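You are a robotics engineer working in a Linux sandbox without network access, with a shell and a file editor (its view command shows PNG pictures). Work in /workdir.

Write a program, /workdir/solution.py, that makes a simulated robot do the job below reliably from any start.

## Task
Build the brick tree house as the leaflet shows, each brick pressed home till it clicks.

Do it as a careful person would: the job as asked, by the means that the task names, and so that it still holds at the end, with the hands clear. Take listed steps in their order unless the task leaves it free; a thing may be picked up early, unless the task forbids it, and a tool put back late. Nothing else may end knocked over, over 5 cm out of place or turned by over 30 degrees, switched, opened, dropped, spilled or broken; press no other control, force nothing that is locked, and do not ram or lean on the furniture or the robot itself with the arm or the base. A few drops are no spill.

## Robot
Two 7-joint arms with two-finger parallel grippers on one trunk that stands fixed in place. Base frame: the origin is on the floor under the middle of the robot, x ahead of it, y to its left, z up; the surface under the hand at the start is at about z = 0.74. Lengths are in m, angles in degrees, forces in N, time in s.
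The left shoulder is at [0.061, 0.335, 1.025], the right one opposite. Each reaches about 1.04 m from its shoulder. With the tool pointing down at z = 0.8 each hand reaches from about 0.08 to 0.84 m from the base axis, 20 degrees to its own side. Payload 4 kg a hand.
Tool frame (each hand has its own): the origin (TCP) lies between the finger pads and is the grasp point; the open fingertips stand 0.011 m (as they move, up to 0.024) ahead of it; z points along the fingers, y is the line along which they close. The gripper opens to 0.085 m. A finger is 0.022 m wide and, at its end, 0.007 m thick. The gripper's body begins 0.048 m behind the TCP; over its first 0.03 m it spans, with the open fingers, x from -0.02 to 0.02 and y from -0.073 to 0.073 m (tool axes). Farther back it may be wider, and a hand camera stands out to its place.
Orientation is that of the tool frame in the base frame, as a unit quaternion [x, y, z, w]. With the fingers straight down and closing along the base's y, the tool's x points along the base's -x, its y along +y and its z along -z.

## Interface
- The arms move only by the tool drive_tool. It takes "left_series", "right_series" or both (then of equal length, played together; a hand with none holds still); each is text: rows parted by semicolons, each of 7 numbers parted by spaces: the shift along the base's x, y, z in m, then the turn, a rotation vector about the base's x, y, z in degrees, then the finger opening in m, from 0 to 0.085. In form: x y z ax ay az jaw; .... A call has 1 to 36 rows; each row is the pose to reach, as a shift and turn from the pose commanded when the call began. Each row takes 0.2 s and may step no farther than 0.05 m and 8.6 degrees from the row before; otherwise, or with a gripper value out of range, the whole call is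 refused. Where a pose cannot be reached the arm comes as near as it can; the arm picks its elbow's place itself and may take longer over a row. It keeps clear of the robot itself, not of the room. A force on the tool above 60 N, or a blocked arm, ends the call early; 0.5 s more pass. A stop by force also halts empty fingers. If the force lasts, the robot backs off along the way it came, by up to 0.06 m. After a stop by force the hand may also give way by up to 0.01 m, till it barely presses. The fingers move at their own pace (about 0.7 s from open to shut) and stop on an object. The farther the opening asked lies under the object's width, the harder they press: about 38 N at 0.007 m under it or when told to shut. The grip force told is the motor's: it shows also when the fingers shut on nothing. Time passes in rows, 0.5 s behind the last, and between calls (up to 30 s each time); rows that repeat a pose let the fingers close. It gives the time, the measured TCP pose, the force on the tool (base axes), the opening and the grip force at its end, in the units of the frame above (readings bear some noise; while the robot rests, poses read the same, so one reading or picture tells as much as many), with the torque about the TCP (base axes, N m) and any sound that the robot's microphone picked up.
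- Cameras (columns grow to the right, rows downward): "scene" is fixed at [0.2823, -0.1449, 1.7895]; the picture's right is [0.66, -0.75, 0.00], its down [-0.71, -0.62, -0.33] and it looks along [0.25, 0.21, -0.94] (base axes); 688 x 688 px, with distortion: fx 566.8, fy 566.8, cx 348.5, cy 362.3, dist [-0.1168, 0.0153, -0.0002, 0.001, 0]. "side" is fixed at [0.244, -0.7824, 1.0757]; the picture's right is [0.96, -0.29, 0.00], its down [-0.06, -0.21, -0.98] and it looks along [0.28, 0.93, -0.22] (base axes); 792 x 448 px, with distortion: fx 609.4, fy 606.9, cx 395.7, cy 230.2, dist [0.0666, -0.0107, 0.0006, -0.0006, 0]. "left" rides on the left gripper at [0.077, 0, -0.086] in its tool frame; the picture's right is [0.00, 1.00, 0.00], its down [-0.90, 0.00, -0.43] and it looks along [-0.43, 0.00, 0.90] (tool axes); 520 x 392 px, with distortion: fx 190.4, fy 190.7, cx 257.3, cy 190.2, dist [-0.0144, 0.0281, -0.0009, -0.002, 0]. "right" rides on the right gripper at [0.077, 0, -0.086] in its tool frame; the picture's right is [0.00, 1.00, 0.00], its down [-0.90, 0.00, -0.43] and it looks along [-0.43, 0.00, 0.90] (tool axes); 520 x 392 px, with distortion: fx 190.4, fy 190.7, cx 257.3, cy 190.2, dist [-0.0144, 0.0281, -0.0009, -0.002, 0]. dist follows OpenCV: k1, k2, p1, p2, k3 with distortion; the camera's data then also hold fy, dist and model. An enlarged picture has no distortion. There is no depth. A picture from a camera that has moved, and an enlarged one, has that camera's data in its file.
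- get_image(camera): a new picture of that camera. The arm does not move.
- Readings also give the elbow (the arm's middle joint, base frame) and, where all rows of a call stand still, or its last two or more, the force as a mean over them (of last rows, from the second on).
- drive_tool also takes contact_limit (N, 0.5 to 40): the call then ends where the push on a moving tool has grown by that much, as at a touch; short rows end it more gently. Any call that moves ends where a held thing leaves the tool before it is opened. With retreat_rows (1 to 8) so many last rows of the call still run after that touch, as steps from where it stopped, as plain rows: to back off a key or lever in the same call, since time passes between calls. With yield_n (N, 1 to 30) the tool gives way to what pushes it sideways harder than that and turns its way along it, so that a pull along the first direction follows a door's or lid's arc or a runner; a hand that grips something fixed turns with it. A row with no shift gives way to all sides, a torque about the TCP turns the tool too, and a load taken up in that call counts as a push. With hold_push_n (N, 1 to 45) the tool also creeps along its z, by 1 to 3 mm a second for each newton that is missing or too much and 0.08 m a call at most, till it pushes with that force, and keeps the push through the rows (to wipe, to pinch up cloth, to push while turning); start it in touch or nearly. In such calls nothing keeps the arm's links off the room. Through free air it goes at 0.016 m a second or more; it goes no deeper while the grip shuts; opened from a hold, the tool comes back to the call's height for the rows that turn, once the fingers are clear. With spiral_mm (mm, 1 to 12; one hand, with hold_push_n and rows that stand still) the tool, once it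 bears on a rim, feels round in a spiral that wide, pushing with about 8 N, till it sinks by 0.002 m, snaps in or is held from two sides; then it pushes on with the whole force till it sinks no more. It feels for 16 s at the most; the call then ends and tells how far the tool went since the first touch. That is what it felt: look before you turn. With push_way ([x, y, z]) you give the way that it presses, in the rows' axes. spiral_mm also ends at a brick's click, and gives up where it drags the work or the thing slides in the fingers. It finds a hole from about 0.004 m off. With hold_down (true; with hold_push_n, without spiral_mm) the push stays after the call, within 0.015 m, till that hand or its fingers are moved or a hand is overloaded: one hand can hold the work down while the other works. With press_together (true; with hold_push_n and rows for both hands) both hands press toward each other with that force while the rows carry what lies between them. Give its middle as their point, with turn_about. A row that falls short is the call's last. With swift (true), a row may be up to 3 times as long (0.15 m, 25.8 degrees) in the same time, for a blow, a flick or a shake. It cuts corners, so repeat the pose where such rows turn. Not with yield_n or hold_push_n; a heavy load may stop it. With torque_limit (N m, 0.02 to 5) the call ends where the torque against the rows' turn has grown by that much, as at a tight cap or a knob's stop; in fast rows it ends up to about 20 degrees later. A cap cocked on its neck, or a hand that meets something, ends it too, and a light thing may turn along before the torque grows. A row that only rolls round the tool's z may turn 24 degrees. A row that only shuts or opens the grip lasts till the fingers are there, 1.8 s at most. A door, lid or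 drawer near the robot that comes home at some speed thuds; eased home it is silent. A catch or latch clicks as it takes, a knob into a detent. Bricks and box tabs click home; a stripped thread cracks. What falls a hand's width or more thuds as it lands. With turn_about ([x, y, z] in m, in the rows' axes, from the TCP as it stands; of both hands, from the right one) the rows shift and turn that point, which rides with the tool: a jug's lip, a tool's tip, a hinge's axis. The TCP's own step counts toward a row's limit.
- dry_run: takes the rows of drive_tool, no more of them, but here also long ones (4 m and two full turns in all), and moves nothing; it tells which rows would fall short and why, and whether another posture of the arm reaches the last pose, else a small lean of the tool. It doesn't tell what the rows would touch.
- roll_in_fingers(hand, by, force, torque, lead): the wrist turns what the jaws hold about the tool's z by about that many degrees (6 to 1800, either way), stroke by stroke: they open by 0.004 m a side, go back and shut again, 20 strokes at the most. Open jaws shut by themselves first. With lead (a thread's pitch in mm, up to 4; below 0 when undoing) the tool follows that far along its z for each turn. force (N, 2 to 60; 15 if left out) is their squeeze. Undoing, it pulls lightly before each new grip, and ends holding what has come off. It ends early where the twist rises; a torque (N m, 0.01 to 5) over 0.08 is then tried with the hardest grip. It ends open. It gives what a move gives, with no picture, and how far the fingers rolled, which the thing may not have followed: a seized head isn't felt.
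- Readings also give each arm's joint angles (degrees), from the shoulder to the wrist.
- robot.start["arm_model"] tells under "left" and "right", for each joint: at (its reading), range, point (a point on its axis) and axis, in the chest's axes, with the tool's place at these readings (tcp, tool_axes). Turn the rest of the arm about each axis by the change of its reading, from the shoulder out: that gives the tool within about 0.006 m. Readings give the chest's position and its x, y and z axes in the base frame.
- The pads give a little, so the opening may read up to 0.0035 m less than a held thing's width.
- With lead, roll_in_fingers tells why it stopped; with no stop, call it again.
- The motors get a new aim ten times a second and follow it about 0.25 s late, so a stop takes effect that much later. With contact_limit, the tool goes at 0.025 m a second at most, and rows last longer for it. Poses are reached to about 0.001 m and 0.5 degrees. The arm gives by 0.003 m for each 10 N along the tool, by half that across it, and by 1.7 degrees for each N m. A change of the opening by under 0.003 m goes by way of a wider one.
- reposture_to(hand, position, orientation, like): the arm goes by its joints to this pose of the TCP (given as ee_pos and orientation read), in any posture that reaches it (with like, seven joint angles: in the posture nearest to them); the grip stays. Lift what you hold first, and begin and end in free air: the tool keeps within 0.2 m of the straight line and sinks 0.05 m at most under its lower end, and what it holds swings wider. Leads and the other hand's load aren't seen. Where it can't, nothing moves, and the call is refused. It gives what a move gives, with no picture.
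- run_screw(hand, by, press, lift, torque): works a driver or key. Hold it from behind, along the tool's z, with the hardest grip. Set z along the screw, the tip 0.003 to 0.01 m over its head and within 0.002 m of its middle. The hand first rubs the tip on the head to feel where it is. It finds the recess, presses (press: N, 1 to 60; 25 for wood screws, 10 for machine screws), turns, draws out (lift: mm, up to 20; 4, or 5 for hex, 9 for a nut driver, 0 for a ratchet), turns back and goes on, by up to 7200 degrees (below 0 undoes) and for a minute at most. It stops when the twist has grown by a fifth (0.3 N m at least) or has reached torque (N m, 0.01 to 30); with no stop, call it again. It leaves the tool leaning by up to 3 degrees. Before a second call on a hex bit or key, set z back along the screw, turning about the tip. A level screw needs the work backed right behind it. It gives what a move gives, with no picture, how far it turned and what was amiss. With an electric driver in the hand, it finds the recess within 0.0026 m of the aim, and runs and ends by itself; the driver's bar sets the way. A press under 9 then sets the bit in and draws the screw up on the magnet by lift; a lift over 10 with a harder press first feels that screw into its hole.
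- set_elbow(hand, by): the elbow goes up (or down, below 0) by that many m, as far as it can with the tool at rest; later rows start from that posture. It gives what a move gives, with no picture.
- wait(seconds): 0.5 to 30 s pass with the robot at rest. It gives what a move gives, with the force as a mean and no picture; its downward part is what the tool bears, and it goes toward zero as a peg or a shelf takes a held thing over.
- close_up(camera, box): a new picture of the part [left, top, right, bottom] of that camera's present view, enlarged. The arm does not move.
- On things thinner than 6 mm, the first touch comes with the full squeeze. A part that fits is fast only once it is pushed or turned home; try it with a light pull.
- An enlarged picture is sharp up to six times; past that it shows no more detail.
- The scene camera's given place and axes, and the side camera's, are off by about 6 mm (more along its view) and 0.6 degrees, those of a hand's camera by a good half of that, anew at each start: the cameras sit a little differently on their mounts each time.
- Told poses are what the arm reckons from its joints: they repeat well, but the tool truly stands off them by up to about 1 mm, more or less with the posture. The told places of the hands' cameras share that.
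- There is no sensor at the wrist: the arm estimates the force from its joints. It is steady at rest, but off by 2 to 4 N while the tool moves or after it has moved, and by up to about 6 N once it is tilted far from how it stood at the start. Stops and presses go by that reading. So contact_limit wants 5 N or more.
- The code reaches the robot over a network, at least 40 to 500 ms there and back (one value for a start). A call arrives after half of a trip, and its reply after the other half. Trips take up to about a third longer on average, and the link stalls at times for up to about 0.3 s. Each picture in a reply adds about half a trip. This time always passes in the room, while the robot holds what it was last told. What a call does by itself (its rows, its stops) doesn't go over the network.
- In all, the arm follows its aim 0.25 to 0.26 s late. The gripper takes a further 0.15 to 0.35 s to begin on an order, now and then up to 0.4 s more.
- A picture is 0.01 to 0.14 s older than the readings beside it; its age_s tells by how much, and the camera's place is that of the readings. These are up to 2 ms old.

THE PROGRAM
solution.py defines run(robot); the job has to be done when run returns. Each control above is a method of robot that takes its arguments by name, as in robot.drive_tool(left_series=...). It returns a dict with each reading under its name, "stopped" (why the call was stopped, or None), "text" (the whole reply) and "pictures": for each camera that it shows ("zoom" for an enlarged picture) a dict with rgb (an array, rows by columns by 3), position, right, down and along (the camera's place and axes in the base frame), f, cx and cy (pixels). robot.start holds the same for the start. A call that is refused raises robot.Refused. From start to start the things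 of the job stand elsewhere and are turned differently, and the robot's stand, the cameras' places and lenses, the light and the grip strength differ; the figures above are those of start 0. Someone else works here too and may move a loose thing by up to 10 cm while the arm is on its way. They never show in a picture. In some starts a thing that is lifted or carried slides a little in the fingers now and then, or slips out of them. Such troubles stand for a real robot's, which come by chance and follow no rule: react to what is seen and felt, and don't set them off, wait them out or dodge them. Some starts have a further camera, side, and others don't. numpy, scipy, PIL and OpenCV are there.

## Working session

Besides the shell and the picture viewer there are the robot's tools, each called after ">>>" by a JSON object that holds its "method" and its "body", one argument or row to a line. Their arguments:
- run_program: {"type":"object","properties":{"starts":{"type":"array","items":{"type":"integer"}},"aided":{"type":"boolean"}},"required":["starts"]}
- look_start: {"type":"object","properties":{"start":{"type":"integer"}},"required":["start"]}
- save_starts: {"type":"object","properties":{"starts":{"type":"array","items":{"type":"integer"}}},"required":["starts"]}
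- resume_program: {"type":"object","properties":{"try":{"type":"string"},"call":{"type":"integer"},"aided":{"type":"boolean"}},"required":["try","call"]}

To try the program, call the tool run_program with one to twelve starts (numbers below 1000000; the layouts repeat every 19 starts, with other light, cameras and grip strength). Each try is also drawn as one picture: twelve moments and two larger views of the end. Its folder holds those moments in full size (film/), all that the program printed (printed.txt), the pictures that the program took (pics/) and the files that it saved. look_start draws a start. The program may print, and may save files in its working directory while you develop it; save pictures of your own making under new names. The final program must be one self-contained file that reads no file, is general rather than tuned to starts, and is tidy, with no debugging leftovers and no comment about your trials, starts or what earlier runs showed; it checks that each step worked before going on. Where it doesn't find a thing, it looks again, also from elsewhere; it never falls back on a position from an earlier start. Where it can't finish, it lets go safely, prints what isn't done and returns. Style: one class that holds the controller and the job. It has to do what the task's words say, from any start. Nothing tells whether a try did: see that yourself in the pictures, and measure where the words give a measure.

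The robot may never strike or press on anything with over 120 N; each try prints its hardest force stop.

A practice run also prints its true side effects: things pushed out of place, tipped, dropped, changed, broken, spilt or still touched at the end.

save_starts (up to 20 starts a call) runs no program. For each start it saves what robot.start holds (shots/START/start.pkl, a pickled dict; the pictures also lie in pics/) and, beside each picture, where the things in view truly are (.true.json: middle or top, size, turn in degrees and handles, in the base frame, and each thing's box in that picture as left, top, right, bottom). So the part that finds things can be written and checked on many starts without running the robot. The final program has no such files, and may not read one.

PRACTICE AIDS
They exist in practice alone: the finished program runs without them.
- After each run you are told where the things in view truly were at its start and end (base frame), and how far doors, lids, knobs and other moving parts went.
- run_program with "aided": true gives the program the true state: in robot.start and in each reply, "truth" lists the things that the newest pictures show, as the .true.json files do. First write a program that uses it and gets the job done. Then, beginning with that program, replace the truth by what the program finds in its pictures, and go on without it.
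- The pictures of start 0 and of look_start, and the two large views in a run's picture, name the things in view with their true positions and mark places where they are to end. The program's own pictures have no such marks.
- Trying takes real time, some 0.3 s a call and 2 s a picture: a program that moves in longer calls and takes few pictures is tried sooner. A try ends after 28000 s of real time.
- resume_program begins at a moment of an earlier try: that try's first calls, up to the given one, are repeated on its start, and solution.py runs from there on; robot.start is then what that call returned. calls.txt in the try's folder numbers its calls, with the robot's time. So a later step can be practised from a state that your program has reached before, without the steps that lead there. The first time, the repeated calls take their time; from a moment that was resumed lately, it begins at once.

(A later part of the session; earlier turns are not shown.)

```bash
cd /workdir/w; cat p1_geometry.py p2_fit.py
```

```text
"""Build the brick tree house of the leaflet with two arms and their hand cameras.

Poses are 4 x 4 matrices. A part's own frame has its origin in the middle of its underside,
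x along its length (a slope falls toward +x) and z along its studs.
"""
from collections import Counter
from contextlib import suppress
from functools import lru_cache
from itertools import islice, product
from types import SimpleNamespace

import cv2
import numpy as np
from scipy.spatial import KDTree
from scipy.spatial.distance import cdist
from scipy.spatial.transform import Rotation

# ---------------------------------------------------------------- the bricks and the leaflet

PITCH, PLAY = 0.016, 0.0004
BRICK, PLATE, SLOPE_LIP = 0.0192, 0.0064, 0.0066
STUD_HEIGHT, STUD_RADIUS, STUD_BORE = 0.0042, 0.0046, 0.0029
WALL, TUBE_RADII = 0.0029, (0.0049, 0.0065)

# kind: colour, studs along, studs across, height
KINDS = {
    "base plate": ("green", 12, 6, PLATE),
    "brown 2x2": ("brown", 2, 2, BRICK),
    "orange 2x8": ("orange", 8, 2, PLATE),
    "red 2x4": ("red", 4, 2, BRICK),
    "red 2x2": ("red", 2, 2, BRICK),
    "yellow 2x2": ("yellow", 2, 2, BRICK),
    "blue slope": ("blue", 2, 2, BRICK),
    "green 2x6": ("green", 6, 2, BRICK),
    "light green 2x4": ("light green", 4, 2, BRICK),
    "green 2x2": ("green", 2, 2, BRICK),
}

# The leaflet's steps 2 to 10. All parts stand on the base plate's two middle rows.
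# kind, first stud column (of 0 to 11), bricks beneath, plates beneath, turn
LEAFLET = [
    ("brown 2x2", 2, 0, 1, 0), ("brown 2x2", 8, 0, 1, 0),
    ("brown 2x2", 2, 1, 1, 0), ("brown 2x2", 8, 1, 1, 0),
    ("orange 2x8", 2, 2, 1, 0),
    ("red 2x4", 2, 2, 2, 0), ("brown 2x2", 8, 2, 2, 0),
    ("yellow 2x2", 2, 3, 2, 0), ("red 2x2", 4, 3, 2, 0), ("brown 2x2", 8, 3, 2, 0),
    ("blue slope", 2, 4, 2, 180), ("blue slope", 4, 4, 2, 0),
    ("green 2x6", 6, 4, 2, 0),
    ("light green 2x4", 7, 5, 2, 0),
    ("green 2x2", 8, 6, 2, 0),
]


# ---------------------------------------------------------------- poses and shapes

UP = np.array([0, 0, 1.0])


def pose(place=(0, 0, 0), turn=(0, 0, 0)):
    """A pose from a position and a rotation matrix or a rotation vector in degrees."""
    result = np.eye(4)
    turn = np.asarray(turn, float)
    result[:3, :3] = turn if turn.ndim == 2 else Rotation.from_rotvec(turn, degrees=True).as_matrix()
    result[:3, 3] = place
    return result


def inverse(frame):
    return pose(-frame[:3, :3].T @ frame[:3, 3], frame[:3, :3].T)


def apply(frame, points):
    return np.asarray(points) @ frame[:3, :3].T + frame[:3, 3]


def turn_of(frame):
    return Rotation.from_matrix(frame[:3, :3]).as_rotvec(degrees=True)


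def shifted(frame, shift):
    return pose(frame[:3, 3] + shift, frame[:3, :3])


def length(vector):
    return float(np.linalg.norm(vector))


def unit(vectors):
    vectors = np.asarray(vectors, float)
    return vectors / np.maximum(np.linalg.norm(vectors, axis=-1, keepdims=True), 1e-12)


def angle_between(a, b):
    return float(np.degrees(np.arccos(np.clip(unit(a) @ unit(b), -1, 1))))


def turn_between(a, b):
    """The shortest turn from one direction to another, as a rotation vector in degrees."""
    return unit(np.cross(a, b)) * angle_between(a, b)


def apart(a, b):
    """The distance and the angle between two poses."""
    return length(a[:3, 3] - b[:3, 3]), length(turn_of(inverse(a) @ b))


def wrapped(degrees):
    return (degrees + 180) % 360 - 180


def box_corners(low, high):
    return np.array(list(product(*zip(low, high))), float)


def box_planes(low, high):
    """The planes (normal, offset) of a box; inside is where normal . point < offset."""
    return np.c_[np.r_[np.eye(3), -np.eye(3)], np.r_[high, np.negative(low)]]


@lru_cache(None)
def shape(kind):
    """The solid of a kind of part, with points along all the edges that a camera can see of it."""
    colour, columns, rows, height = KINDS[kind]
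    x, y = (columns * PITCH - PLAY) / 2, (rows * PITCH - PLAY) / 2
    sloped = kind == "blue slope"
    profile = [(-x, 0), (x, 0)] + ([(x, SLOPE_LIP), (0, height)] if sloped else [(x, height)]) + [(-x, height)]
    profile = np.array([(a, 0, b) for a, b in profile])
    studs = np.array([((i - (columns - 1) / 2) * PITCH, (j - (rows - 1) / 2) * PITCH)
                      for i in range(1 if sloped else columns) for j in range(rows)])
    across = np.array([0, 1.0, 0])
    samples = []

    def line(a, b, first, second, role):
        count = max(2, round(length(b - a) / 0.002))
        for share in (np.arange(count) + 0.5) / count:
            samples.append(np.r_[a + share * (b - a), unit(b - a), first, second, role])

    def circle(centre, radius, face, role, walled=False):
        for angle in np.radians(np.arange(15, 360, 30)):
            out = np.array([np.cos(angle), np.sin(angle), 0])
            samples.append(np.r_[centre + radius * out, np.cross(UP, out), face, out if walled else face, role])

    normals = unit(np.cross(across, np.roll(profile, -1, 0) - profile))
    for i, corner in enumerate(profile):
        line(corner - y * across, corner + y * across, normals[i - 1], normals[i], 0)
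        for side in (-across, across):
            line(corner + y * side, profile[(i + 1) % len(profile)] + y * side, normals[i], side, 0)
    for stud in studs:
        circle(np.r_[stud, height + STUD_HEIGHT], STUD_RADIUS, UP, 1, walled=True)
        circle(np.r_[stud, height + STUD_HEIGHT], STUD_BORE, UP, 1)
        circle(np.r_[stud, height], STUD_RADIUS, UP, 2, walled=True)
    if rows == 2:
        rim = np.array([(-1, -1, 0), (1, -1, 0), (1, 1, 0), (-1, 1, 0)]) * (x - WALL, y - WALL, 0)
        for i in range(4):
            line(rim[i - 1], rim[i], -UP, -UP, 1)
        for i, radius in product(range(columns - 1), TUBE_RADII):
            circle(np.array([(i + 1 - columns / 2) * PITCH, 0, 0]), radius, -UP, 1)
    samples = np.array(samples)
    body = np.r_[profile - y * across, profile + y * across]
    tops = samples[(samples[:, 12] == 1) & (samples[:, 2] > height) & (samples[:, 11] == 0), :3]
    box = np.array([(-x, -y, 0), (x, y, height + STUD_HEIGHT)])
    grid = np.array(list(product(*(np.linspace(a, b, 2 + int((b - a) / 0.006)) for a, b in box.T))))
    return SimpleNamespace(
        colour=colour, half=np.array([x, y, height / 2]), height=height, sloped=sloped, studs=studs,
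        centre=np.array([0, 0, height / 2]), body=body, outline=np.r_[body, tops],
        period=360 if sloped else 90 if columns == rows else 180,
        box=box, skin=grid[np.isclose(grid[:, None], box).any((1, 2))],
        planes=np.r_[np.c_[normals, (normals * profile).sum(1)], [(0, 1, 0, y), (0, -1, 0, y)]],
        points=samples[:, :3], tangents=samples[:, 3:6], faces=(samples[:, 6:9], samples[:, 9:12]),
        on_body=samples[:, 12] == 0, concave=samples[:, 12] == 2)


def slot(step):
    """Where a step of the leaflet puts its part, in the base plate's frame."""
    kind, column, bricks, plates, turn = LEAFLET[step]
    return pose(((column + KINDS[kind][1] / 2 - 6) * PITCH, 0, bricks * BRICK + plates * PLATE), (0, 0, turn))


def placed(kind, frame):
    return SimpleNamespace(kind=kind, pose=frame, merit=0.6)


def lowest(kind, frame):
    return float(apply(frame, shape(kind).outline)[:, 2].min())


def centre_of(part):
    return apply(part.pose, shape(part.kind).centre)


def skin_of(parts):
    """Points all over the boxes round some parts."""
    return np.concatenate([np.zeros((0, 3))] + [apply(part.pose, shape(part.kind).skin) for part in parts])


def assembly(steps):
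    """The base plate and the parts of so many steps, as (kind, pose in the base plate's frame)."""
    return [("base plate", np.eye(4))] + [(LEAFLET[i][0], slot(i)) for i in range(steps)]


def open_studs(steps):
    """The feet of the studs that are still bare after so many steps, in the base plate's frame."""
    feet = np.concatenate([apply(place, [(*stud, shape(kind).height) for stud in shape(kind).studs])
                           for kind, place in assembly(steps)])
    for step in range(steps):
        feet = feet[~beneath(step, feet)]
    return feet


def beneath(step, feet):
    return (np.abs(apply(inverse(slot(step)), feet)) < (*shape(LEAFLET[step][0]).half[:2], 0.001)).all(1)


@lru_cache(None)
def studs_under(step):
    """The feet of the studs that a step's part is pressed onto."""
    feet = open_studs(step)
    return feet[beneath(step, feet)]


def fingertip(opening):
    """How far the fingertips stand ahead of the TCP; they swing on links as they close."""
    return 0.024 - 0.057 + np.sqrt(0.057 ** 2 - (opening / 2 - 0.0063) ** 2)


@lru_cache(None)
def hand_boxes(opening):
    """Boxes (low, high) in the tool frame: eight hold the fingers, three the wrist and its camera."""
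    tip, half = fingertip(opening), opening / 2
    finger = [((-0.011, half, tip - 0.004), (0.011, half + 0.007, tip)),
              ((-0.011, half, tip - 0.038), (0.011, half + 0.013, tip - 0.004)),
              ((-0.018, half - 0.002, tip - 0.056), (0.018, half + 0.029, tip - 0.038)),
              ((-0.020, 0.0, -0.095), (0.020, max(0.062, half + 0.031), tip - 0.056))]
    mirrored = [((a[0], -b[1], a[2]), (b[0], -a[1], b[2])) for a, b in finger]
    return np.array(finger + mirrored + [((-0.056, -0.045, -0.330), (0.040, 0.045, -0.080)),
                                         ((0.040, -0.016, -0.135), (0.098, 0.016, -0.080)),
                                         ((0.040, -0.050, -0.330), (0.085, 0.050, -0.135))])


# ---------------------------------------------------------------- fitting shapes to pictures

def camera_of(picture):
    axes = np.c_[picture["right"], picture["down"], picture["along"]]
    return pose(picture["position"], Rotation.from_matrix(axes).as_matrix())


def make_view(picture, offset, tool, opening):
    """A hand camera's enlarged picture, with the camera's pose and the fingers that hide part of it."""
    rgb, fingers = picture["rgb"].astype(np.float32), hand_boxes(opening)[:8]
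    view = SimpleNamespace(rgb=rgb, camera=camera_of(picture) @ pose(offset), f=picture["f"], blurred={}, slopes={},
                           centre=np.array([picture["cx"], picture["cy"]]), size=np.array(rgb.shape[1::-1]),
                           blockers=[(box_planes(*box), tool, -0.002) for box in fingers])
    view.hidden = np.any([paint(view, apply(tool, box_corners(*box)), 0.004) for box in fingers], 0)
    view.model, hsv = np.zeros_like(view.hidden), balanced(view)
    view.masks = {colour: colour_mask(hsv, colour) & ~view.hidden for colour in COLOURS}
    return view


def project(view, points):
    local = apply(inverse(view.camera), points)
    return view.f * local[..., :2] / np.maximum(local[..., 2:], 1e-3) + view.centre


def unproject(view, pixels, height):
    """The points at a height that are seen at these pixels."""
    pixels = np.asarray(pixels, float)
    rays = np.concatenate([(pixels - view.centre) / view.f, np.ones(pixels.shape[:-1] + (1,))], -1)
    rays = rays @ view.camera[:3, :3].T
    return view.camera[:3, 3] + rays * (height - view.camera[2, 3]) / np.minimum(rays[..., 2:], -1e-3)


def in_picture(view, pixels, margin=2):
    return ((pixels > margin) & (pixels < view.size - 1 - margin)).all(-1)


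def pixels_per_metre(view, point):
    return view.f / max(apply(inverse(view.camera), point)[2], 0.02)


def behind_solid(eye, points, planes, shrink):
    """Which of the points are hidden from the eye by a convex solid."""
    room = planes[:, 3] - shrink - planes[:, :3] @ eye
    rate = (points - eye) @ planes[:, :3].T
    share = room / np.where(np.abs(rate) < 1e-12, 1e-12, rate)
    enter = np.where(rate < 0, share, 0).max(1)
    return enter < np.where(rate >= 0, share, 1).min(1).clip(max=1)


def behind_studs(eye, points, solid):
    """Which of the points (in a part's frame, as the eye) are hidden by its studs."""
    rays = eye - points
    rise = np.where(np.abs(rays[:, 2]) < 1e-9, 1e-9, rays[:, 2])
    span = np.sort([(solid.height + z - points[:, 2]) / rise for z in (0, STUD_HEIGHT - 0.0002)], 0).clip(0, 1)
    to_stud = solid.studs[None] - points[:, None, :2]
    nearest = (to_stud * rays[:, None, :2]).sum(2) / (rays[:, :2] ** 2).sum(1)[:, None].clip(1e-12)
    nearest = nearest.clip(span[0][:, None], span[1][:, None])
    miss = ((to_stud - nearest[..., None] * rays[:, None, :2]) ** 2).sum(2).min(1)
    return (span[1] > span[0]) & (miss < (STUD_RADIUS - 0.0003) ** 2)


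def seen_edges(view, parts, frame, blockers=(), body_only=False):
    """The edge points of a group of parts that the camera sees, in the group's frame."""
    eye = apply(inverse(frame), view.camera[:3, 3])
    found = []
    for kind, place in parts:
        solid, local_eye = shape(kind), apply(inverse(place), eye)
        rays = unit(local_eye - solid.points)
        first, second = ((rays * normals).sum(1) for normals in solid.faces)
        keep = np.where(solid.concave, np.minimum(first, second) > 0.15, np.maximum(first, second) > 0.03)
        keep &= solid.on_body | (not body_only)
        rim = keep & solid.on_body if len(solid.studs) > 16 else keep.copy()
        keep[rim] = ~behind_studs(local_eye, solid.points[rim], solid)
        found.append(np.c_[apply(place, solid.points[keep]), solid.tangents[keep] @ place[:3, :3].T,
                           solid.on_body[keep]])
    found = np.concatenate(found)
    found = found[in_picture(view, project(view, apply(frame, found[:, :3])))]
    solids = [(shape(kind).planes, frame @ place, 0.0003) for kind, place in parts]
    for planes, place, shrink in solids + list(blockers) + view.blockers:
        back = inverse(place)
        found = found[~behind_solid(apply(back, view.camera[:3, 3]), apply(back @ frame, found[:, :3]), planes, shrink)]
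    return SimpleNamespace(points=found[:, :3], tangents=found[:, 3:6], on_body=found[:, 6] > 0)


def edge_pixels(view, edges, frame):
    """Where edge points fall in the picture, and the edges' normals there."""
    pixels = project(view, apply(frame, edges.points))
    along = unit(project(view, apply(frame, edges.points + 1e-4 * edges.tangents)) - pixels)
    return pixels, along[:, ::-1] * (1, -1)


def edge_profiles(view, pixels, normals, reach, step):
    """The strength of colour change across each edge point, at offsets up to reach."""
    if step not in view.blurred:
        view.blurred[step] = cv2.GaussianBlur(view.rgb + 8, (0, 0), 0.75 * step)
    count = int(np.ceil(reach / step)) + 2
    offsets = np.arange(-count, count + 1) * step
    grid = (pixels[:, None] + normals[:, None] * offsets[None, :, None]).astype(np.float32)
    sideways = (normals[:, None, ::-1] * (step, -step)).astype(np.float32)
    values = sum(cv2.remap(view.blurred[step], grid + k * sideways, None, cv2.INTER_LINEAR,
                           borderMode=cv2.BORDER_REPLICATE) for k in (-1, 0, 1)) / 3
    values *= 8 / np.sqrt(values.mean(1, keepdims=True))
    return offsets[1:-1], np.linalg.norm(values[:, 2:] - values[:, :-2], axis=2)


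def edge_matches(view, pixels, normals, spread):
    """For each edge point the offset of the likeliest edge in the picture, and that edge's weight."""
    step = max(1, int(spread / 2))
    offsets, strength = edge_profiles(view, pixels, normals, 2.5 * spread, step)
    before, here, after = strength[:, :-2], strength[:, 1:-1], strength[:, 2:]
    exact = offsets[1:-1] + step * 0.5 * (after - before) / np.maximum(2 * here - before - after, 1e-6)
    weight = ((here >= before) & (here > after)) * here ** 2 / (here ** 2 + 100)
    best = (weight * np.sqrt(here) * np.exp(-0.5 * (exact / spread).clip(-9, 9) ** 2)).argmax(1)
    rows = np.arange(len(pixels))
    return np.where(weight[rows, best] > 0, exact[rows, best], 0), weight[rows, best]


def best_shift(view, edges, frame, reach):
    """Slide a pose across the line of sight, by up to reach, to where its edges lie on the picture's.

    Gives how strong the picture's edges are there, and the pose.
    """
    scale = pixels_per_metre(view, frame[:3, 3])
    step = max(1, round(0.0006 * scale))
    if step not in view.slopes:
        image = cv2.GaussianBlur(16 * np.sqrt(view.rgb + 8), (0, 0), 0.9 * step)
        view.slopes[step] = [cv2.Sobel(image, cv2.CV_32F, *order, scale=step / 4) for order in ((1, 0), (0, 1))]
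    pixels, normals = edge_pixels(view, edges, frame)
    pick = slice(None, None, max(1, len(pixels) // 500))
    pixels, normals, weight = pixels[pick], normals[pick], np.where(edges.on_body[pick], 1, 0.5)
    span = np.arange(-round(reach * scale / step), round(reach * scale / step) + 1) * step
    shifts = np.array(list(product(span, span)))
    grid = (pixels[:, None] + shifts[None]).astype(np.float32)
    change = sum(cv2.remap(slope, grid, None, cv2.INTER_NEAREST) * normals[:, k, None, None]
                 for k, slope in enumerate(view.slopes[step]))
    strength = np.linalg.norm(change, axis=2)
    values = np.average(strength / (strength + 25), 0, weight)
    return values.max(), shifted(frame, view.camera[:3, :2] @ shifts[values.argmax()] / scale)


def fit(view, parts, frame, slack, spreads, blockers=(), search=0.0):
    """Move a group of parts from a first pose till its edges lie on those of the picture.

    slack tells how far the first pose may be off along (m) and about (degrees) its own axes;
    spreads are the shrinking distances (m) within which an edge is looked for.
    """
    first, stiffness = frame, np.diag(1 / np.r_[slack[:3], np.radians(slack[3:])] ** 2)
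    result = SimpleNamespace(pose=frame, score=0.0, rim=0.0, count=0)
    edges = seen_edges(view, parts, frame, blockers)
    if len(edges.points) < 20:
        return result
    if search:
        frame = best_shift(view, edges, frame, search)[1]
    scale = pixels_per_metre(view, apply(frame, edges.points.mean(0)))
    for index, spread in enumerate(spreads):
        if index == len(spreads) // 2 or index == len(spreads) - 1:
            edges = seen_edges(view, parts, frame, blockers)
            if len(edges.points) < 20:
                return result
        share = np.where(edges.on_body, 1, 0.4 if spread < 0.0012 else 0.1)
        spread = max(spread * scale, 0.7)
        pixels, normals = edge_pixels(view, edges, frame)
        offsets, weight = edge_matches(view, pixels, normals, spread)
        weight = weight * share
        to_camera = inverse(view.camera) @ frame
        local = apply(to_camera, edges.points)
        pull = np.c_[normals, -(normals * local[:, :2]).sum(1) / local[:, 2]] * view.f / local[:, 2:]
        pull = pull @ to_camera[:3, :3]
        jacobian = np.c_[pull, np.cross(edges.points, pull)]
        so_far = inverse(first) @ frame
        so_far, move = np.r_[so_far[:3, 3], np.radians(turn_of(so_far))], np.zeros(6)
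        for _ in range(4):
            robust = weight / (1 + ((offsets - jacobian @ move) / (0.6 * spread)) ** 2) / (1.5 * spread) ** 2
            move = np.linalg.solve((jacobian.T * robust) @ jacobian + stiffness,
                                   jacobian.T @ (robust * offsets) - stiffness @ so_far)
        frame = frame @ pose(move[:3], np.degrees(move[3:]))
    tolerance = max(0.0003 * scale, 0.6)
    offsets, weight = edge_matches(view, *edge_pixels(view, edges, frame), tolerance)
    merit = weight * np.exp(-0.5 * (offsets / tolerance) ** 2)
    on_body = max(edges.on_body.sum(), 1)
    score = np.average(merit, weights=np.where(edges.on_body, 1, min(0.4, 0.5 * on_body / max(len(merit) - on_body, 1))))
    rim = merit[edges.on_body].sum() / on_body
    return SimpleNamespace(pose=frame, score=float(score), rim=float(rim), count=len(merit))
```

```bash
cd /workdir/w; cat p3_find.py p4_arm.py
```

```text
# ---------------------------------------------------------------- finding loose parts

TABLE, BOARD = 0.740, 0.751
BOARD_HALF = np.array([0.175, 0.450])

# colour: ranges of hue, of saturation and of brightness beside the table's; the later ones are for glare
COLOURS = {
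    "red": [((-25, 9), (0.22, 1.0), (0.15, 9))],
    "brown": [((9, 31), (0.16, 0.78), (0.03, 0.62)), ((5, 26), (0.12, 0.33), (0.5, 0.85)),
              ((-45, 21), (0.05, 0.18), (0.3, 1.0))],
    "orange": [((11, 29), (0.50, 1.0), (0.62, 9)), ((11, 29), (0.78, 1.0), (0.35, 9)),
               ((6, 22), (0.22, 0.5), (0.95, 9))],
    "yellow": [((30, 52), (0.52, 1.0), (0.35, 9)), ((26, 45), (0.32, 0.52), (0.85, 9))],
    "light green": [((66, 92), (0.22, 1.0), (0.20, 9))],
    "green": [((104, 160), (0.12, 1.0), (0.08, 9))],
    "blue": [((205, 250), (0.12, 1.0), (0.10, 9))],
}
COARSE = (0.002, 0.002, 0.0015, 0.001, 0.0007, 0.0005, 0.0003, 0.0003)
FINE = (0.001, 0.0007, 0.0005, 0.0003, 0.0002, 0.0002)


def paint(view, points, grow=0.0):
    """The mask of the outline round some points, grown by so many m."""
    mask = np.zeros(view.size[::-1], np.uint8)
    hull = cv2.convexHull((project(view, points).clip(-4000, 4000) * 16).astype(np.int32))
    cv2.fillConvexPoly(mask, hull, 1, shift=4)
    if grow:
        width = max(1, round(2 * abs(grow) * pixels_per_metre(view, np.mean(points, 0))))
        cv2.polylines(mask, [hull], True, int(grow > 0), width, shift=4)
    return mask > 0


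def balanced(view):
    """Hue, saturation and brightness, measured against the pale table top in the picture."""
    rgb = cv2.GaussianBlur(view.rgb, (0, 0), 0.8) + 1
    sample = rgb[::4, ::4][~view.hidden[::4, ::4]]
    ground = np.median(sample[sample.sum(1) >= np.percentile(sample.sum(1), 60)], 0)
    share = sample / ground
    pale = sample[(share.min(1) > 0.75 * share.max(1)) & (share.max(1) > 0.55) & (sample.max(1) < 250)]
    ground = np.median(pale, 0) if len(pale) > 100 else ground
    hsv = cv2.cvtColor((rgb / ground * (1, 0.97, 0.88)).astype(np.float32), cv2.COLOR_RGB2HSV)
    hsv[..., 0] = (hsv[..., 0] + 60) % 360 - 60
    return hsv


def colour_mask(hsv, colour):
    return np.any([((hsv >= np.array(ranges)[:, 0]) & (hsv <= np.array(ranges)[:, 1])).all(-1)
                   for ranges in COLOURS[colour]], 0)


def find_board(views):
    """The pose of the building board, which is a little yellower than the table round it."""
    cell = 0.002
    axes = np.arange(0.30, 1.05, cell), np.arange(-0.65, 0.90, cell)
    grid = np.stack(np.meshgrid(*axes, [BOARD], indexing="ij"), -1)[:, :, 0]
    steps = np.zeros((2,) + grid.shape[:2], np.float32)
    for view in views:
        rgb = cv2.GaussianBlur(view.rgb, (0, 0), 1) + 4
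        pale = (rgb.min(2) > 0.55 * rgb.max(2)) & (rgb.mean(2) > 70) & ~view.hidden
        tint = np.where(pale, np.log(rgb[..., :2].mean(2) / rgb[..., 2]), np.nan).astype(np.float32)
        tint = cv2.remap(tint, project(view, grid).astype(np.float32), None, cv2.INTER_LINEAR, borderValue=np.nan)
        for axis in (0, 1):
            step = sum(np.roll(tint, -k, axis) - np.roll(tint, k, axis) for k in (1, 2, 3)) / 3
            steps[axis] += np.where(np.abs(step) < 0.25, step.clip(-0.1, 0.1), 0)
    found = []
    for yaw in np.arange(-12, 12.1, 0.5):
        turn = pose((0, 0, BOARD), (0, 0, yaw))
        cells = (apply(turn, grid)[..., :2] - grid[0, 0, :2]) / cell
        middle, strength = np.zeros(3), 0.0
        for axis, half in enumerate(np.round(BOARD_HALF / cell).astype(int)):
            step = cv2.remap(steps[axis], cells[..., ::-1].astype(np.float32), None, cv2.INTER_LINEAR).sum(1 - axis)
            gain = 2 * step[:-2 * half] - step[2 * half:]
            middle[axis], strength = axes[axis][gain.argmax()] + BOARD_HALF[axis], strength + gain.max()
        found.append((strength, turn @ pose(middle)))
    return max(found, key=lambda entry: entry[0])


@lru_cache(None)
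def resting_turns(kind):
    """The ways a part may lie, in families: upright, upside down, on a side or end, propped on an edge."""
    solid = shape(kind)
    step = min(11.25, 0.25 / solid.half[0])

    def spun(tip, span, coarser=1.0):
        return [pose(turn=(0, 0, yaw)) @ pose(turn=tip) for yaw in np.arange(0, span, step * coarser)]

    families = [spun((0, 0, 0), solid.period)]
    if kind == "base plate":
        return families
    families.append(spun((0, 142 if solid.sloped else 180, 0), solid.period))
    if solid.height == BRICK:
        tips = [(90, 0, 0)] + [(0, -90, 0)] * (solid.period != 90) + [(-90, 0, 0)] * solid.sloped
        families += [spun(tip, 360) for tip in tips]
    lean = min(22, 0.55 / solid.half[0])
    families.append([pose(turn=lean * np.array([np.cos(way), np.sin(way), 0])) @ turn
                     for way in np.radians(np.arange(0, 360, 45)) for turn in spun((0, 0, 0), solid.period, 1.4)])
    return families


def area_of(view, parts, grow=0.003):
    """The mask of the outlines of some parts."""
    return np.any([np.zeros_like(view.hidden)]
                  + [paint(view, apply(part.pose, shape(part.kind).outline), grow) for part in parts], 0)


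def evidence_for(view, colour, covered):
    """1 where a picture has a colour, -1 where it has not and 0 where other things cover it."""
    mask = cv2.morphologyEx((view.masks[colour] & ~covered).astype(np.uint8), cv2.MORPH_OPEN, np.ones((2, 2)))
    mask = cv2.morphologyEx(mask, cv2.MORPH_CLOSE, np.ones((7, 7)))
    others = np.any([mask for name, mask in view.masks.items() if name != colour], 0)
    return np.where(mask, 1, np.where(covered | others, 0, -1)).astype(np.float32)


def outline_guesses(view, kind, evidence, pixel):
    """For each way of lying, the poses whose outlines best cover a patch of colour near a pixel."""
    solid = shape(kind)
    shrink = min(1.0, 700 / pixels_per_metre(view, unproject(view, pixel, BOARD)))
    border = round(2.4 * solid.half[0] * 700) + 12
    small = cv2.resize(evidence, None, fx=shrink, fy=shrink, interpolation=cv2.INTER_AREA)
    small = cv2.copyMakeBorder(small, *[2 * border] * 4, cv2.BORDER_CONSTANT, value=0)
    middle = np.round(pixel.clip(0, view.size - 1) * shrink).astype(int) + 2 * border
    window = small[middle[1] - border:middle[1] + border + 1, middle[0] - border:middle[0] + border + 1]
    guesses = []
    for family in resting_turns(kind):
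        ranked = []
        for turn in family:
            points = apply(turn, solid.outline - solid.centre)
            height = BOARD - 0.003 - points[:, 2].min()
            outline = (project(view, points + unproject(view, pixel, height)) - pixel) * shrink
            half = min(int(np.abs(outline).max()) + 5, border)
            inside, around = np.zeros((2, 2 * half + 1, 2 * half + 1), np.uint8)
            hull = cv2.convexHull(((outline + half) * 16).astype(np.int32))
            cv2.polylines(around, [hull], True, 1, 7, shift=4)
            cv2.fillConvexPoly(inside, hull, 1, shift=4)
            template = np.where(inside, 1, -1.0 * around).astype(np.float32)
            _, value, _, at = cv2.minMaxLoc(cv2.matchTemplate(window, template, cv2.TM_CCORR))
            spot = (middle - border + at + half + 0.5 - 2 * border) / shrink - 0.5
            ranked.append((value / np.abs(template).sum(),
                           shifted(turn, unproject(view, spot, height) - apply(turn, solid.centre))))
        ranked.sort(key=lambda entry: -entry[0])
        guesses += ranked[:2 + len(family) // 15]
    return [(value, kind, frame) for value, frame in guesses]


def solids_of(parts):
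    return [(shape(part.kind).planes, part.pose, 0.0003) for part in parts]


def share_seen(view, kind, frame, blockers):
    """How much of a part's upper outline lies open to the camera."""
    points = apply(frame, shape(kind).outline)
    points = points[points[:, 2] >= min(points[:, 2].min() + 0.003, points[:, 2].max())]
    seen = in_picture(view, project(view, points))
    seen[seen] = ~view.hidden[tuple(project(view, points[seen]).astype(int).T[::-1])]
    for planes, place, shrink in blockers:
        seen &= ~behind_solid(apply(inverse(place), view.camera[:3, 3]), apply(inverse(place), points), planes, shrink)
    return float(seen.mean())


def share_coloured(view, part):
    """How much of a part's outline is filled with its colour."""
    solid = shape(part.kind)
    inside = paint(view, apply(part.pose, solid.outline))
    return view.masks[solid.colour][inside].sum() / max(inside.sum(), 1)


def sighting(view, kind, frame, blockers, search=0.003, play=(8, 8, 8)):
    """Fit a loose part from a rough pose. Its merit is 0 where it can't be that part."""
    solid = shape(kind)
    found = fit(view, [(kind, np.eye(4))], frame, (0.008, 0.008, 0.008, *play), COARSE, blockers, search)
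    outline = apply(found.pose, solid.outline)
    inside = paint(view, outline)
    around = paint(view, outline, 0.005) & ~inside
    shown = {colour: mask[inside].sum() for colour, mask in view.masks.items()}
    spill = view.masks[solid.colour][around & ~view.model].sum() / max(around.sum(), 1)
    possible = (TABLE - 0.014 < outline[:, 2].min() < BOARD + 0.16
                and shown[solid.colour] > max(0.25 * (inside & ~view.hidden).sum(), 0.7 * max(shown.values())))
    usual = 1.0 if found.pose[2, 2] > 0.8 else 0.93
    return SimpleNamespace(kind=kind, pose=found.pose, merit=found.score * (1 - 0.7 * spill) * possible * usual,
                           seen=share_seen(view, kind, found.pose, blockers), mask=inside)


def polished(view, part, blockers):
    """A weak fit may have caught the wrong edges: tip it every way and fit again while that helps."""
    for _ in range(6):
        if part.merit > 0.66 or part.seen < 0.9 or part.kind == "base plate":
            break
        middle = pose(shape(part.kind).centre)
        best = max((sighting(view, part.kind, part.pose @ middle @ pose(turn=turn) @ inverse(middle), blockers)
                    for turn in 14 * np.r_[np.eye(3), -np.eye(3)]), key=lambda other: other.merit)
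        if best.merit < part.merit + 0.02:
            break
        part = best
    return part


def levelled(view, part, blockers):
    """A tilt is hard to tell from straight above: take a part to lie flat unless that fits far worse."""
    middle = pose(shape(part.kind).centre)
    frame = part.pose @ middle
    upward = np.abs(frame[2, :3]).argmax() == np.arange(3)
    axis = frame[:3, :3] @ (upward * np.sign(frame[2, :3]))
    frame[:3, :3] = pose(turn=turn_between(axis, UP))[:3, :3] @ frame[:3, :3]
    flat = sighting(view, part.kind, frame @ inverse(middle), blockers, play=np.where(upward, 8, 0.02))
    if flat.merit < 0.74 * part.merit:
        return part
    flat.merit = max(flat.merit, part.merit)
    return flat


def recognise(view, known):
    """The loose parts in a picture other than the known ones, and all patches of colour."""
    found, patches = [], []
    covered = view.hidden | area_of(view, [part for part in known if part.kind != "base plate"])
    covered |= area_of(view, known) & view.masks["green"]
    for colour in COLOURS:
        tried = np.zeros_like(covered)
        for _ in range(16):
            evidence = evidence_for(view, colour, covered)
            _, labels, stats, middles = cv2.connectedComponentsWithStats(((evidence > 0) & ~tried).astype(np.uint8))
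            if len(stats) < 2 or stats[1:, cv2.CC_STAT_AREA].max() < 100:
                break
            largest = 1 + stats[1:, cv2.CC_STAT_AREA].argmax()
            patch, place = labels == largest, unproject(view, middles[largest], BOARD)
            area = patch.sum() / pixels_per_metre(view, place) ** 2
            patches.append(SimpleNamespace(colour=colour, area=area, place=place))
            guesses = [guess for kind in KINDS if KINDS[kind][0] == colour
                       and 0.15 < area / (4 * shape(kind).half[:2].prod()) < 6
                       and length(place - view.camera[:3, 3]) < 0.8
                       for guess in outline_guesses(view, kind, evidence, middles[largest])]
            least = max([0.25] + [value - 0.2 for value, _, _ in guesses])
            blockers = solids_of(known + found)
            parts = [sighting(view, kind, frame, blockers) for value, kind, frame in guesses if value > least]
            parts = sorted((part for part in parts if part.merit > 0.2), key=lambda part: -part.merit)
            parts = [polished(view, part, blockers) for part in parts[:2 if parts and parts[0].merit < 0.66 else 1]]
            parts = [part for part in parts if part.merit > 0.3 and (part.mask & patch & ~covered).sum() > 80]
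            if parts:
                best = max(parts, key=lambda part: part.merit)
                found.append(levelled(view, best, blockers))
                covered |= cv2.dilate((best.mask | found[-1].mask).astype(np.uint8), np.ones((5, 5))) > 0
            else:
                tried |= patch
    return found, patches


def fallen_onto(view, kind, plate, steps):
    """The best sighting of a part on the model's studs, where only edges other than the model's give it away."""
    solid, model = shape(kind), [placed(other, plate @ place) for other, place in assembly(steps)]
    blockers, guesses = solids_of(model), []
    coloured = cv2.blur(view.masks[solid.colour].astype(np.float32), (15, 15)) > 0.4
    known = seen_edges(view, assembly(steps), plate, body_only=True)
    known = KDTree(project(view, apply(plate, np.concatenate(
        [known.points + along * known.tangents for along in (-0.0007, 0, 0.0007)]))))

    def novelty(edges, frame):
        return float(np.mean(known.query(project(view, apply(frame, edges.points)))[0] > 2.5))

    for stud, family in product(apply(plate, open_studs(steps)), resting_turns(kind)[:-1]):
        pixel, ranked = project(view, stud + solid.half[2] * UP), []
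        for turn in family * bool(in_picture(view, pixel, 30) and coloured[int(pixel[1]), int(pixel[0])]):
            frame = shifted(turn, stud - apply(turn, solid.centre) * (1, 1, 0) - (lowest(kind, turn) - 0.003) * UP)
            edges = seen_edges(view, [(kind, np.eye(4))], frame, body_only=True)
            if len(edges.points) > 20:
                value, frame = best_shift(view, edges, frame, 0.009)
                ranked.append((value * min(novelty(edges, frame), 0.8), frame))
        guesses += sorted(ranked, key=lambda guess: -guess[0])[:2]
    found = [sighting(view, kind, frame, blockers) for _, frame in sorted(guesses, key=lambda guess: -guess[0])[:100]]
    found = [part for part in found if part.merit > 0.3 and part.seen > 0.8 and not sunk_into(part, model)
             and novelty(seen_edges(view, [(kind, np.eye(4))], part.pose, body_only=True), part.pose) > 0.6]
    return max(found, key=lambda part: part.merit, default=None)


def sunk_into(part, others):
    """Whether a part reaches deep into any of some others, which can't be."""
    solid = shape(part.kind)
    core = apply(part.pose, solid.centre + np.concatenate([share * (solid.body - solid.centre) for share in (0.2, 0.6)]))
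    return any(gap(shape(other.kind).box[None], other.pose, core) < -0.002 for other in others)


def lies_flat(part):
    return np.abs(part.pose[2, :3]).max() > np.cos(np.radians(1.5))


def over(point, part, margin):
    """Whether a point stands within a margin of a part, as seen from above."""
    return bool(np.linalg.norm((skin_of([part]) - point)[:, :2], axis=1).min() < margin)


def same_place(a, b):
    return (abs(lowest(a.kind, a.pose) - lowest(b.kind, b.pose)) < 0.018
            and (over(centre_of(a), b, 0.008) or over(centre_of(b), a, 0.008)))


# ---------------------------------------------------------------- the arms and their room

SIDES = {"left": 1, "right": -1}
SHOULDER = np.array([0.061, 0.335, 1.025])
UPPER_ARM, FOREARM, WRIST_TO_TCP = 0.421, 0.314, 0.310
STRETCH, ELBOW_OUT = 0.722, 15
DOWN = np.diag([1.0, -1.0, -1.0])
WIDE = 0.085


def shoulder(hand):
    return SHOULDER * (1, SIDES[hand], 1)


def range_of(hand, points):
    """How far points are from a shoulder, as seen from above."""
    return np.linalg.norm((points - shoulder(hand))[..., :2], axis=-1)


def wrist_of(tool):
    return tool[:3, 3] - WRIST_TO_TCP * tool[:3, 2]


def tool_pose(place, yaw, lean=(0, 0, 0)):
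    """The tool pointing down with its x axis (the camera's side) toward yaw, then tipped by lean."""
    return pose(place, lean) @ pose(turn=(0, 0, yaw)) @ pose(turn=DOWN)


def posture(hand, tool, elbow=None):
    """How the arm stands at a tool pose, with the elbow where it is told or else up and a little out.

    The yaw is counted on from the forearm's heading, so that turning from one yaw to
    another never runs through the wrist's end stop.
    """
    wrist = wrist_of(tool)
    stretch = length(wrist - shoulder(hand))
    if elbow is None:
        way = unit(wrist - shoulder(hand))
        along = min((UPPER_ARM ** 2 - FOREARM ** 2 + stretch ** 2) / (2 * stretch), UPPER_ARM)
        up = Rotation.from_rotvec(-SIDES[hand] * ELBOW_OUT * way, degrees=True).apply(unit(UP - way[2] * way))
        elbow = shoulder(hand) + along * way + np.sqrt(UPPER_ARM ** 2 - along ** 2) * up
    lean = turn_between(-UP, tool[:3, 2])
    forearm, side = apply(pose(turn=-lean), [wrist - elbow, tool[:3, 0]])
    heading = np.degrees(np.arctan2(forearm[1], forearm[0]))
    twist = wrapped(np.degrees(np.arctan2(side[1], side[0])) - heading)
    stoop = np.cross(unit(wrist - elbow), tool[:3, 2]) @ unit(np.cross(UP, wrist - shoulder(hand)))
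    return SimpleNamespace(stretch=stretch, bend=angle_between(wrist - elbow, tool[:3, 2]), stoop=stoop,
                           twist=twist, yaw=heading + twist, lean=lean)


def strain(hand, tool):
    """How near to its limits the arm stands at a tool pose: 0 is easy, inf is out of reach.

    The hand must stoop from the forearm's line: a straight wrist would have to spin round.
    """
    if not 0.33 < length(wrist_of(tool) - shoulder(hand)) < STRETCH:
        return np.inf
    arm = posture(hand, tool)
    if arm.stoop < 0.33 or arm.bend > 108 or abs(arm.twist) > 150:
        return np.inf
    return (abs(arm.twist) / 180) ** 2 + np.maximum(0, (20 * (arm.stretch - 0.69), (arm.bend - 95) / 20, 0.55 - arm.stoop)).sum()


def rest_pose(hand):
    return tool_pose((0.36, 0.50 * SIDES[hand], 1.02), -100 * SIDES[hand])


def drawn_in(hand, tool):
    """The pose itself, or where that is too far, the nearest one at its height."""
    way = wrist_of(tool) - shoulder(hand)
    excess = length(way[:2]) - np.sqrt(max(STRETCH ** 2 - way[2] ** 2, 0))
    return shifted(tool, -max(excess, 0) * unit(way * (1, 1, 0)))


def path_through(hand, poses, step, elbow=None):
    """Tool poses at most a step apart, from the first of some poses through the others."""
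    arms = [posture(hand, tool, None if index else elbow) for index, tool in enumerate(poses)]
    states = [np.r_[tool[:3, 3], arm.yaw, arm.lean] for tool, arm in zip(poses, arms)]
    path = []
    for start, end in zip(states, states[1:]):
        way = end - start
        count = int(np.ceil(max(length(way[:3]) / step, (abs(way[3]) + length(way[4:])) / 8, 1)))
        path += [tool_pose(state[:3], state[3], state[4:]) for state in np.linspace(start, end, count + 1)[1:]]
    return path


def stances(hand, point, yaw):
    """Tool poses at a point: first upright and near a yaw, then leaning ever more toward the shoulder."""
    outward = unit((point - shoulder(hand)) * (1, 1, 0))
    choices = sorted(product(range(0, 51, 10), range(-180, 180, 20)), key=lambda pair: 4 * pair[0] + abs(pair[1]))
    return (tool_pose(point, yaw + turn, lean * np.cross(outward, UP)) for lean, turn in choices)


@lru_cache(None)
def hand_corners(opening):
    return np.concatenate([box_corners(*box) for box in hand_boxes(opening)])


def gap(boxes, frame, points):
    """The least distance, up to 0.03, from boxes that ride on a frame to some points; below 0 inside."""
    points = apply(inverse(frame), points)
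    points = points[((points > boxes[:, 0].min(0) - 0.03) & (points < boxes[:, 1].max(0) + 0.03)).all(1)]
    return float(np.maximum(boxes[:, None, 0] - points, points - boxes[:, None, 1]).max(2).min(initial=0.03))


def inside_board(board, points):
    """How far points are within the board's rim, as seen from above."""
    return (BOARD_HALF - np.abs(apply(inverse(board), points)[..., :2])).min(-1)


def ground_under(board, points):
    return np.where(inside_board(board, points) > -0.004, BOARD, TABLE)


def intrusion(board, points):
    """How deep points reach to where other things stand: the leaflet behind the board, low things beside it."""
    x, y, z = apply(inverse(board), points).T
    behind = x - BOARD_HALF[0] - 0.45 * (z + BOARD - TABLE)
    beside = np.minimum(np.abs(y) - BOARD_HALF[1] - 0.015, 0.065 - z)
    return max(0.0, behind.max(), beside.max())


@lru_cache(None)
def grips(kind):
    """The ways to hold a part: the tool's pose in the part's frame, the width held and a cost."""
    solid, found = shape(kind), []
    for axis, sign, angle in product(range(3), (1, -1), np.arange(0, 360, 7.5)):
        width = round(solid.box[1, axis] - solid.box[0, axis], 4)
        across = sign * np.eye(3)[axis]
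        ahead = Rotation.from_rotvec(angle * across, degrees=True).apply(np.eye(3)[axis - 1])
        axes = np.c_[np.cross(across, ahead), across, ahead]
        middle = solid.box.mean(0) if axis == 2 else solid.centre
        if solid.sloped:
            middle = middle + [(0, 0, -0.005), (0, 0, 0), (-0.008, 0, 0)][axis]
        awkward = axis == 2 or axis == 0 and solid.period != 90
        for back, shift in product((0, 0.001, 0.002, 0.003, 0.0045, 0.006), (0, -0.02, 0.02, -0.04, 0.04)):
            if (width < 0.07 and abs(shift) <= (solid.half[0] - 0.012) * (axis > 0)
                    and (solid.height == BRICK or back < 0.0011 + 0.011 * abs(axes[2, 0]))):
                tool = pose(middle + (shift, 0, 0) + (0.0026 - back - fingertip(width)) * ahead, axes)
                found.append(SimpleNamespace(tool=tool, width=width, cost=100 * back + 30 * abs(shift) + awkward,
                                             seats=not awkward and not shift and ahead[2] < -0.96))
    return found


def restings(kind):
    """How a part can be set down: the turn that rests it, and the regrasps it then still needs.

    Slopes and plates, which can't stand on an end, are set on an edge from which they tip upright.
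    """
    solid = shape(kind)
    tips = (-72, 72) if solid.height == PLATE else (-90, 53 if solid.sloped else 90)
    found = [(pose(), 0)] + [(pose(turn=(0, tip, 0)), 1) for tip in tips]
    if solid.height == BRICK:
        found += [(pose(turn=(sign * 90, 0, 0)), 1 + (solid.half[0] > 0.035)) for sign in (1, -1)]
    return found


def cheapest(options, complete):
    """The best plan from options (cost, ...), where complete(...) gives a plan with a further cost, or None."""
    best = None
    for cost, *option in sorted(options, key=lambda entry: entry[0]):
        if best and cost > best.cost:
            break
        plan = complete(*option)
        if plan:
            plan.cost += cost
            best = plan if not best or plan.cost < best.cost else best
    return best
```

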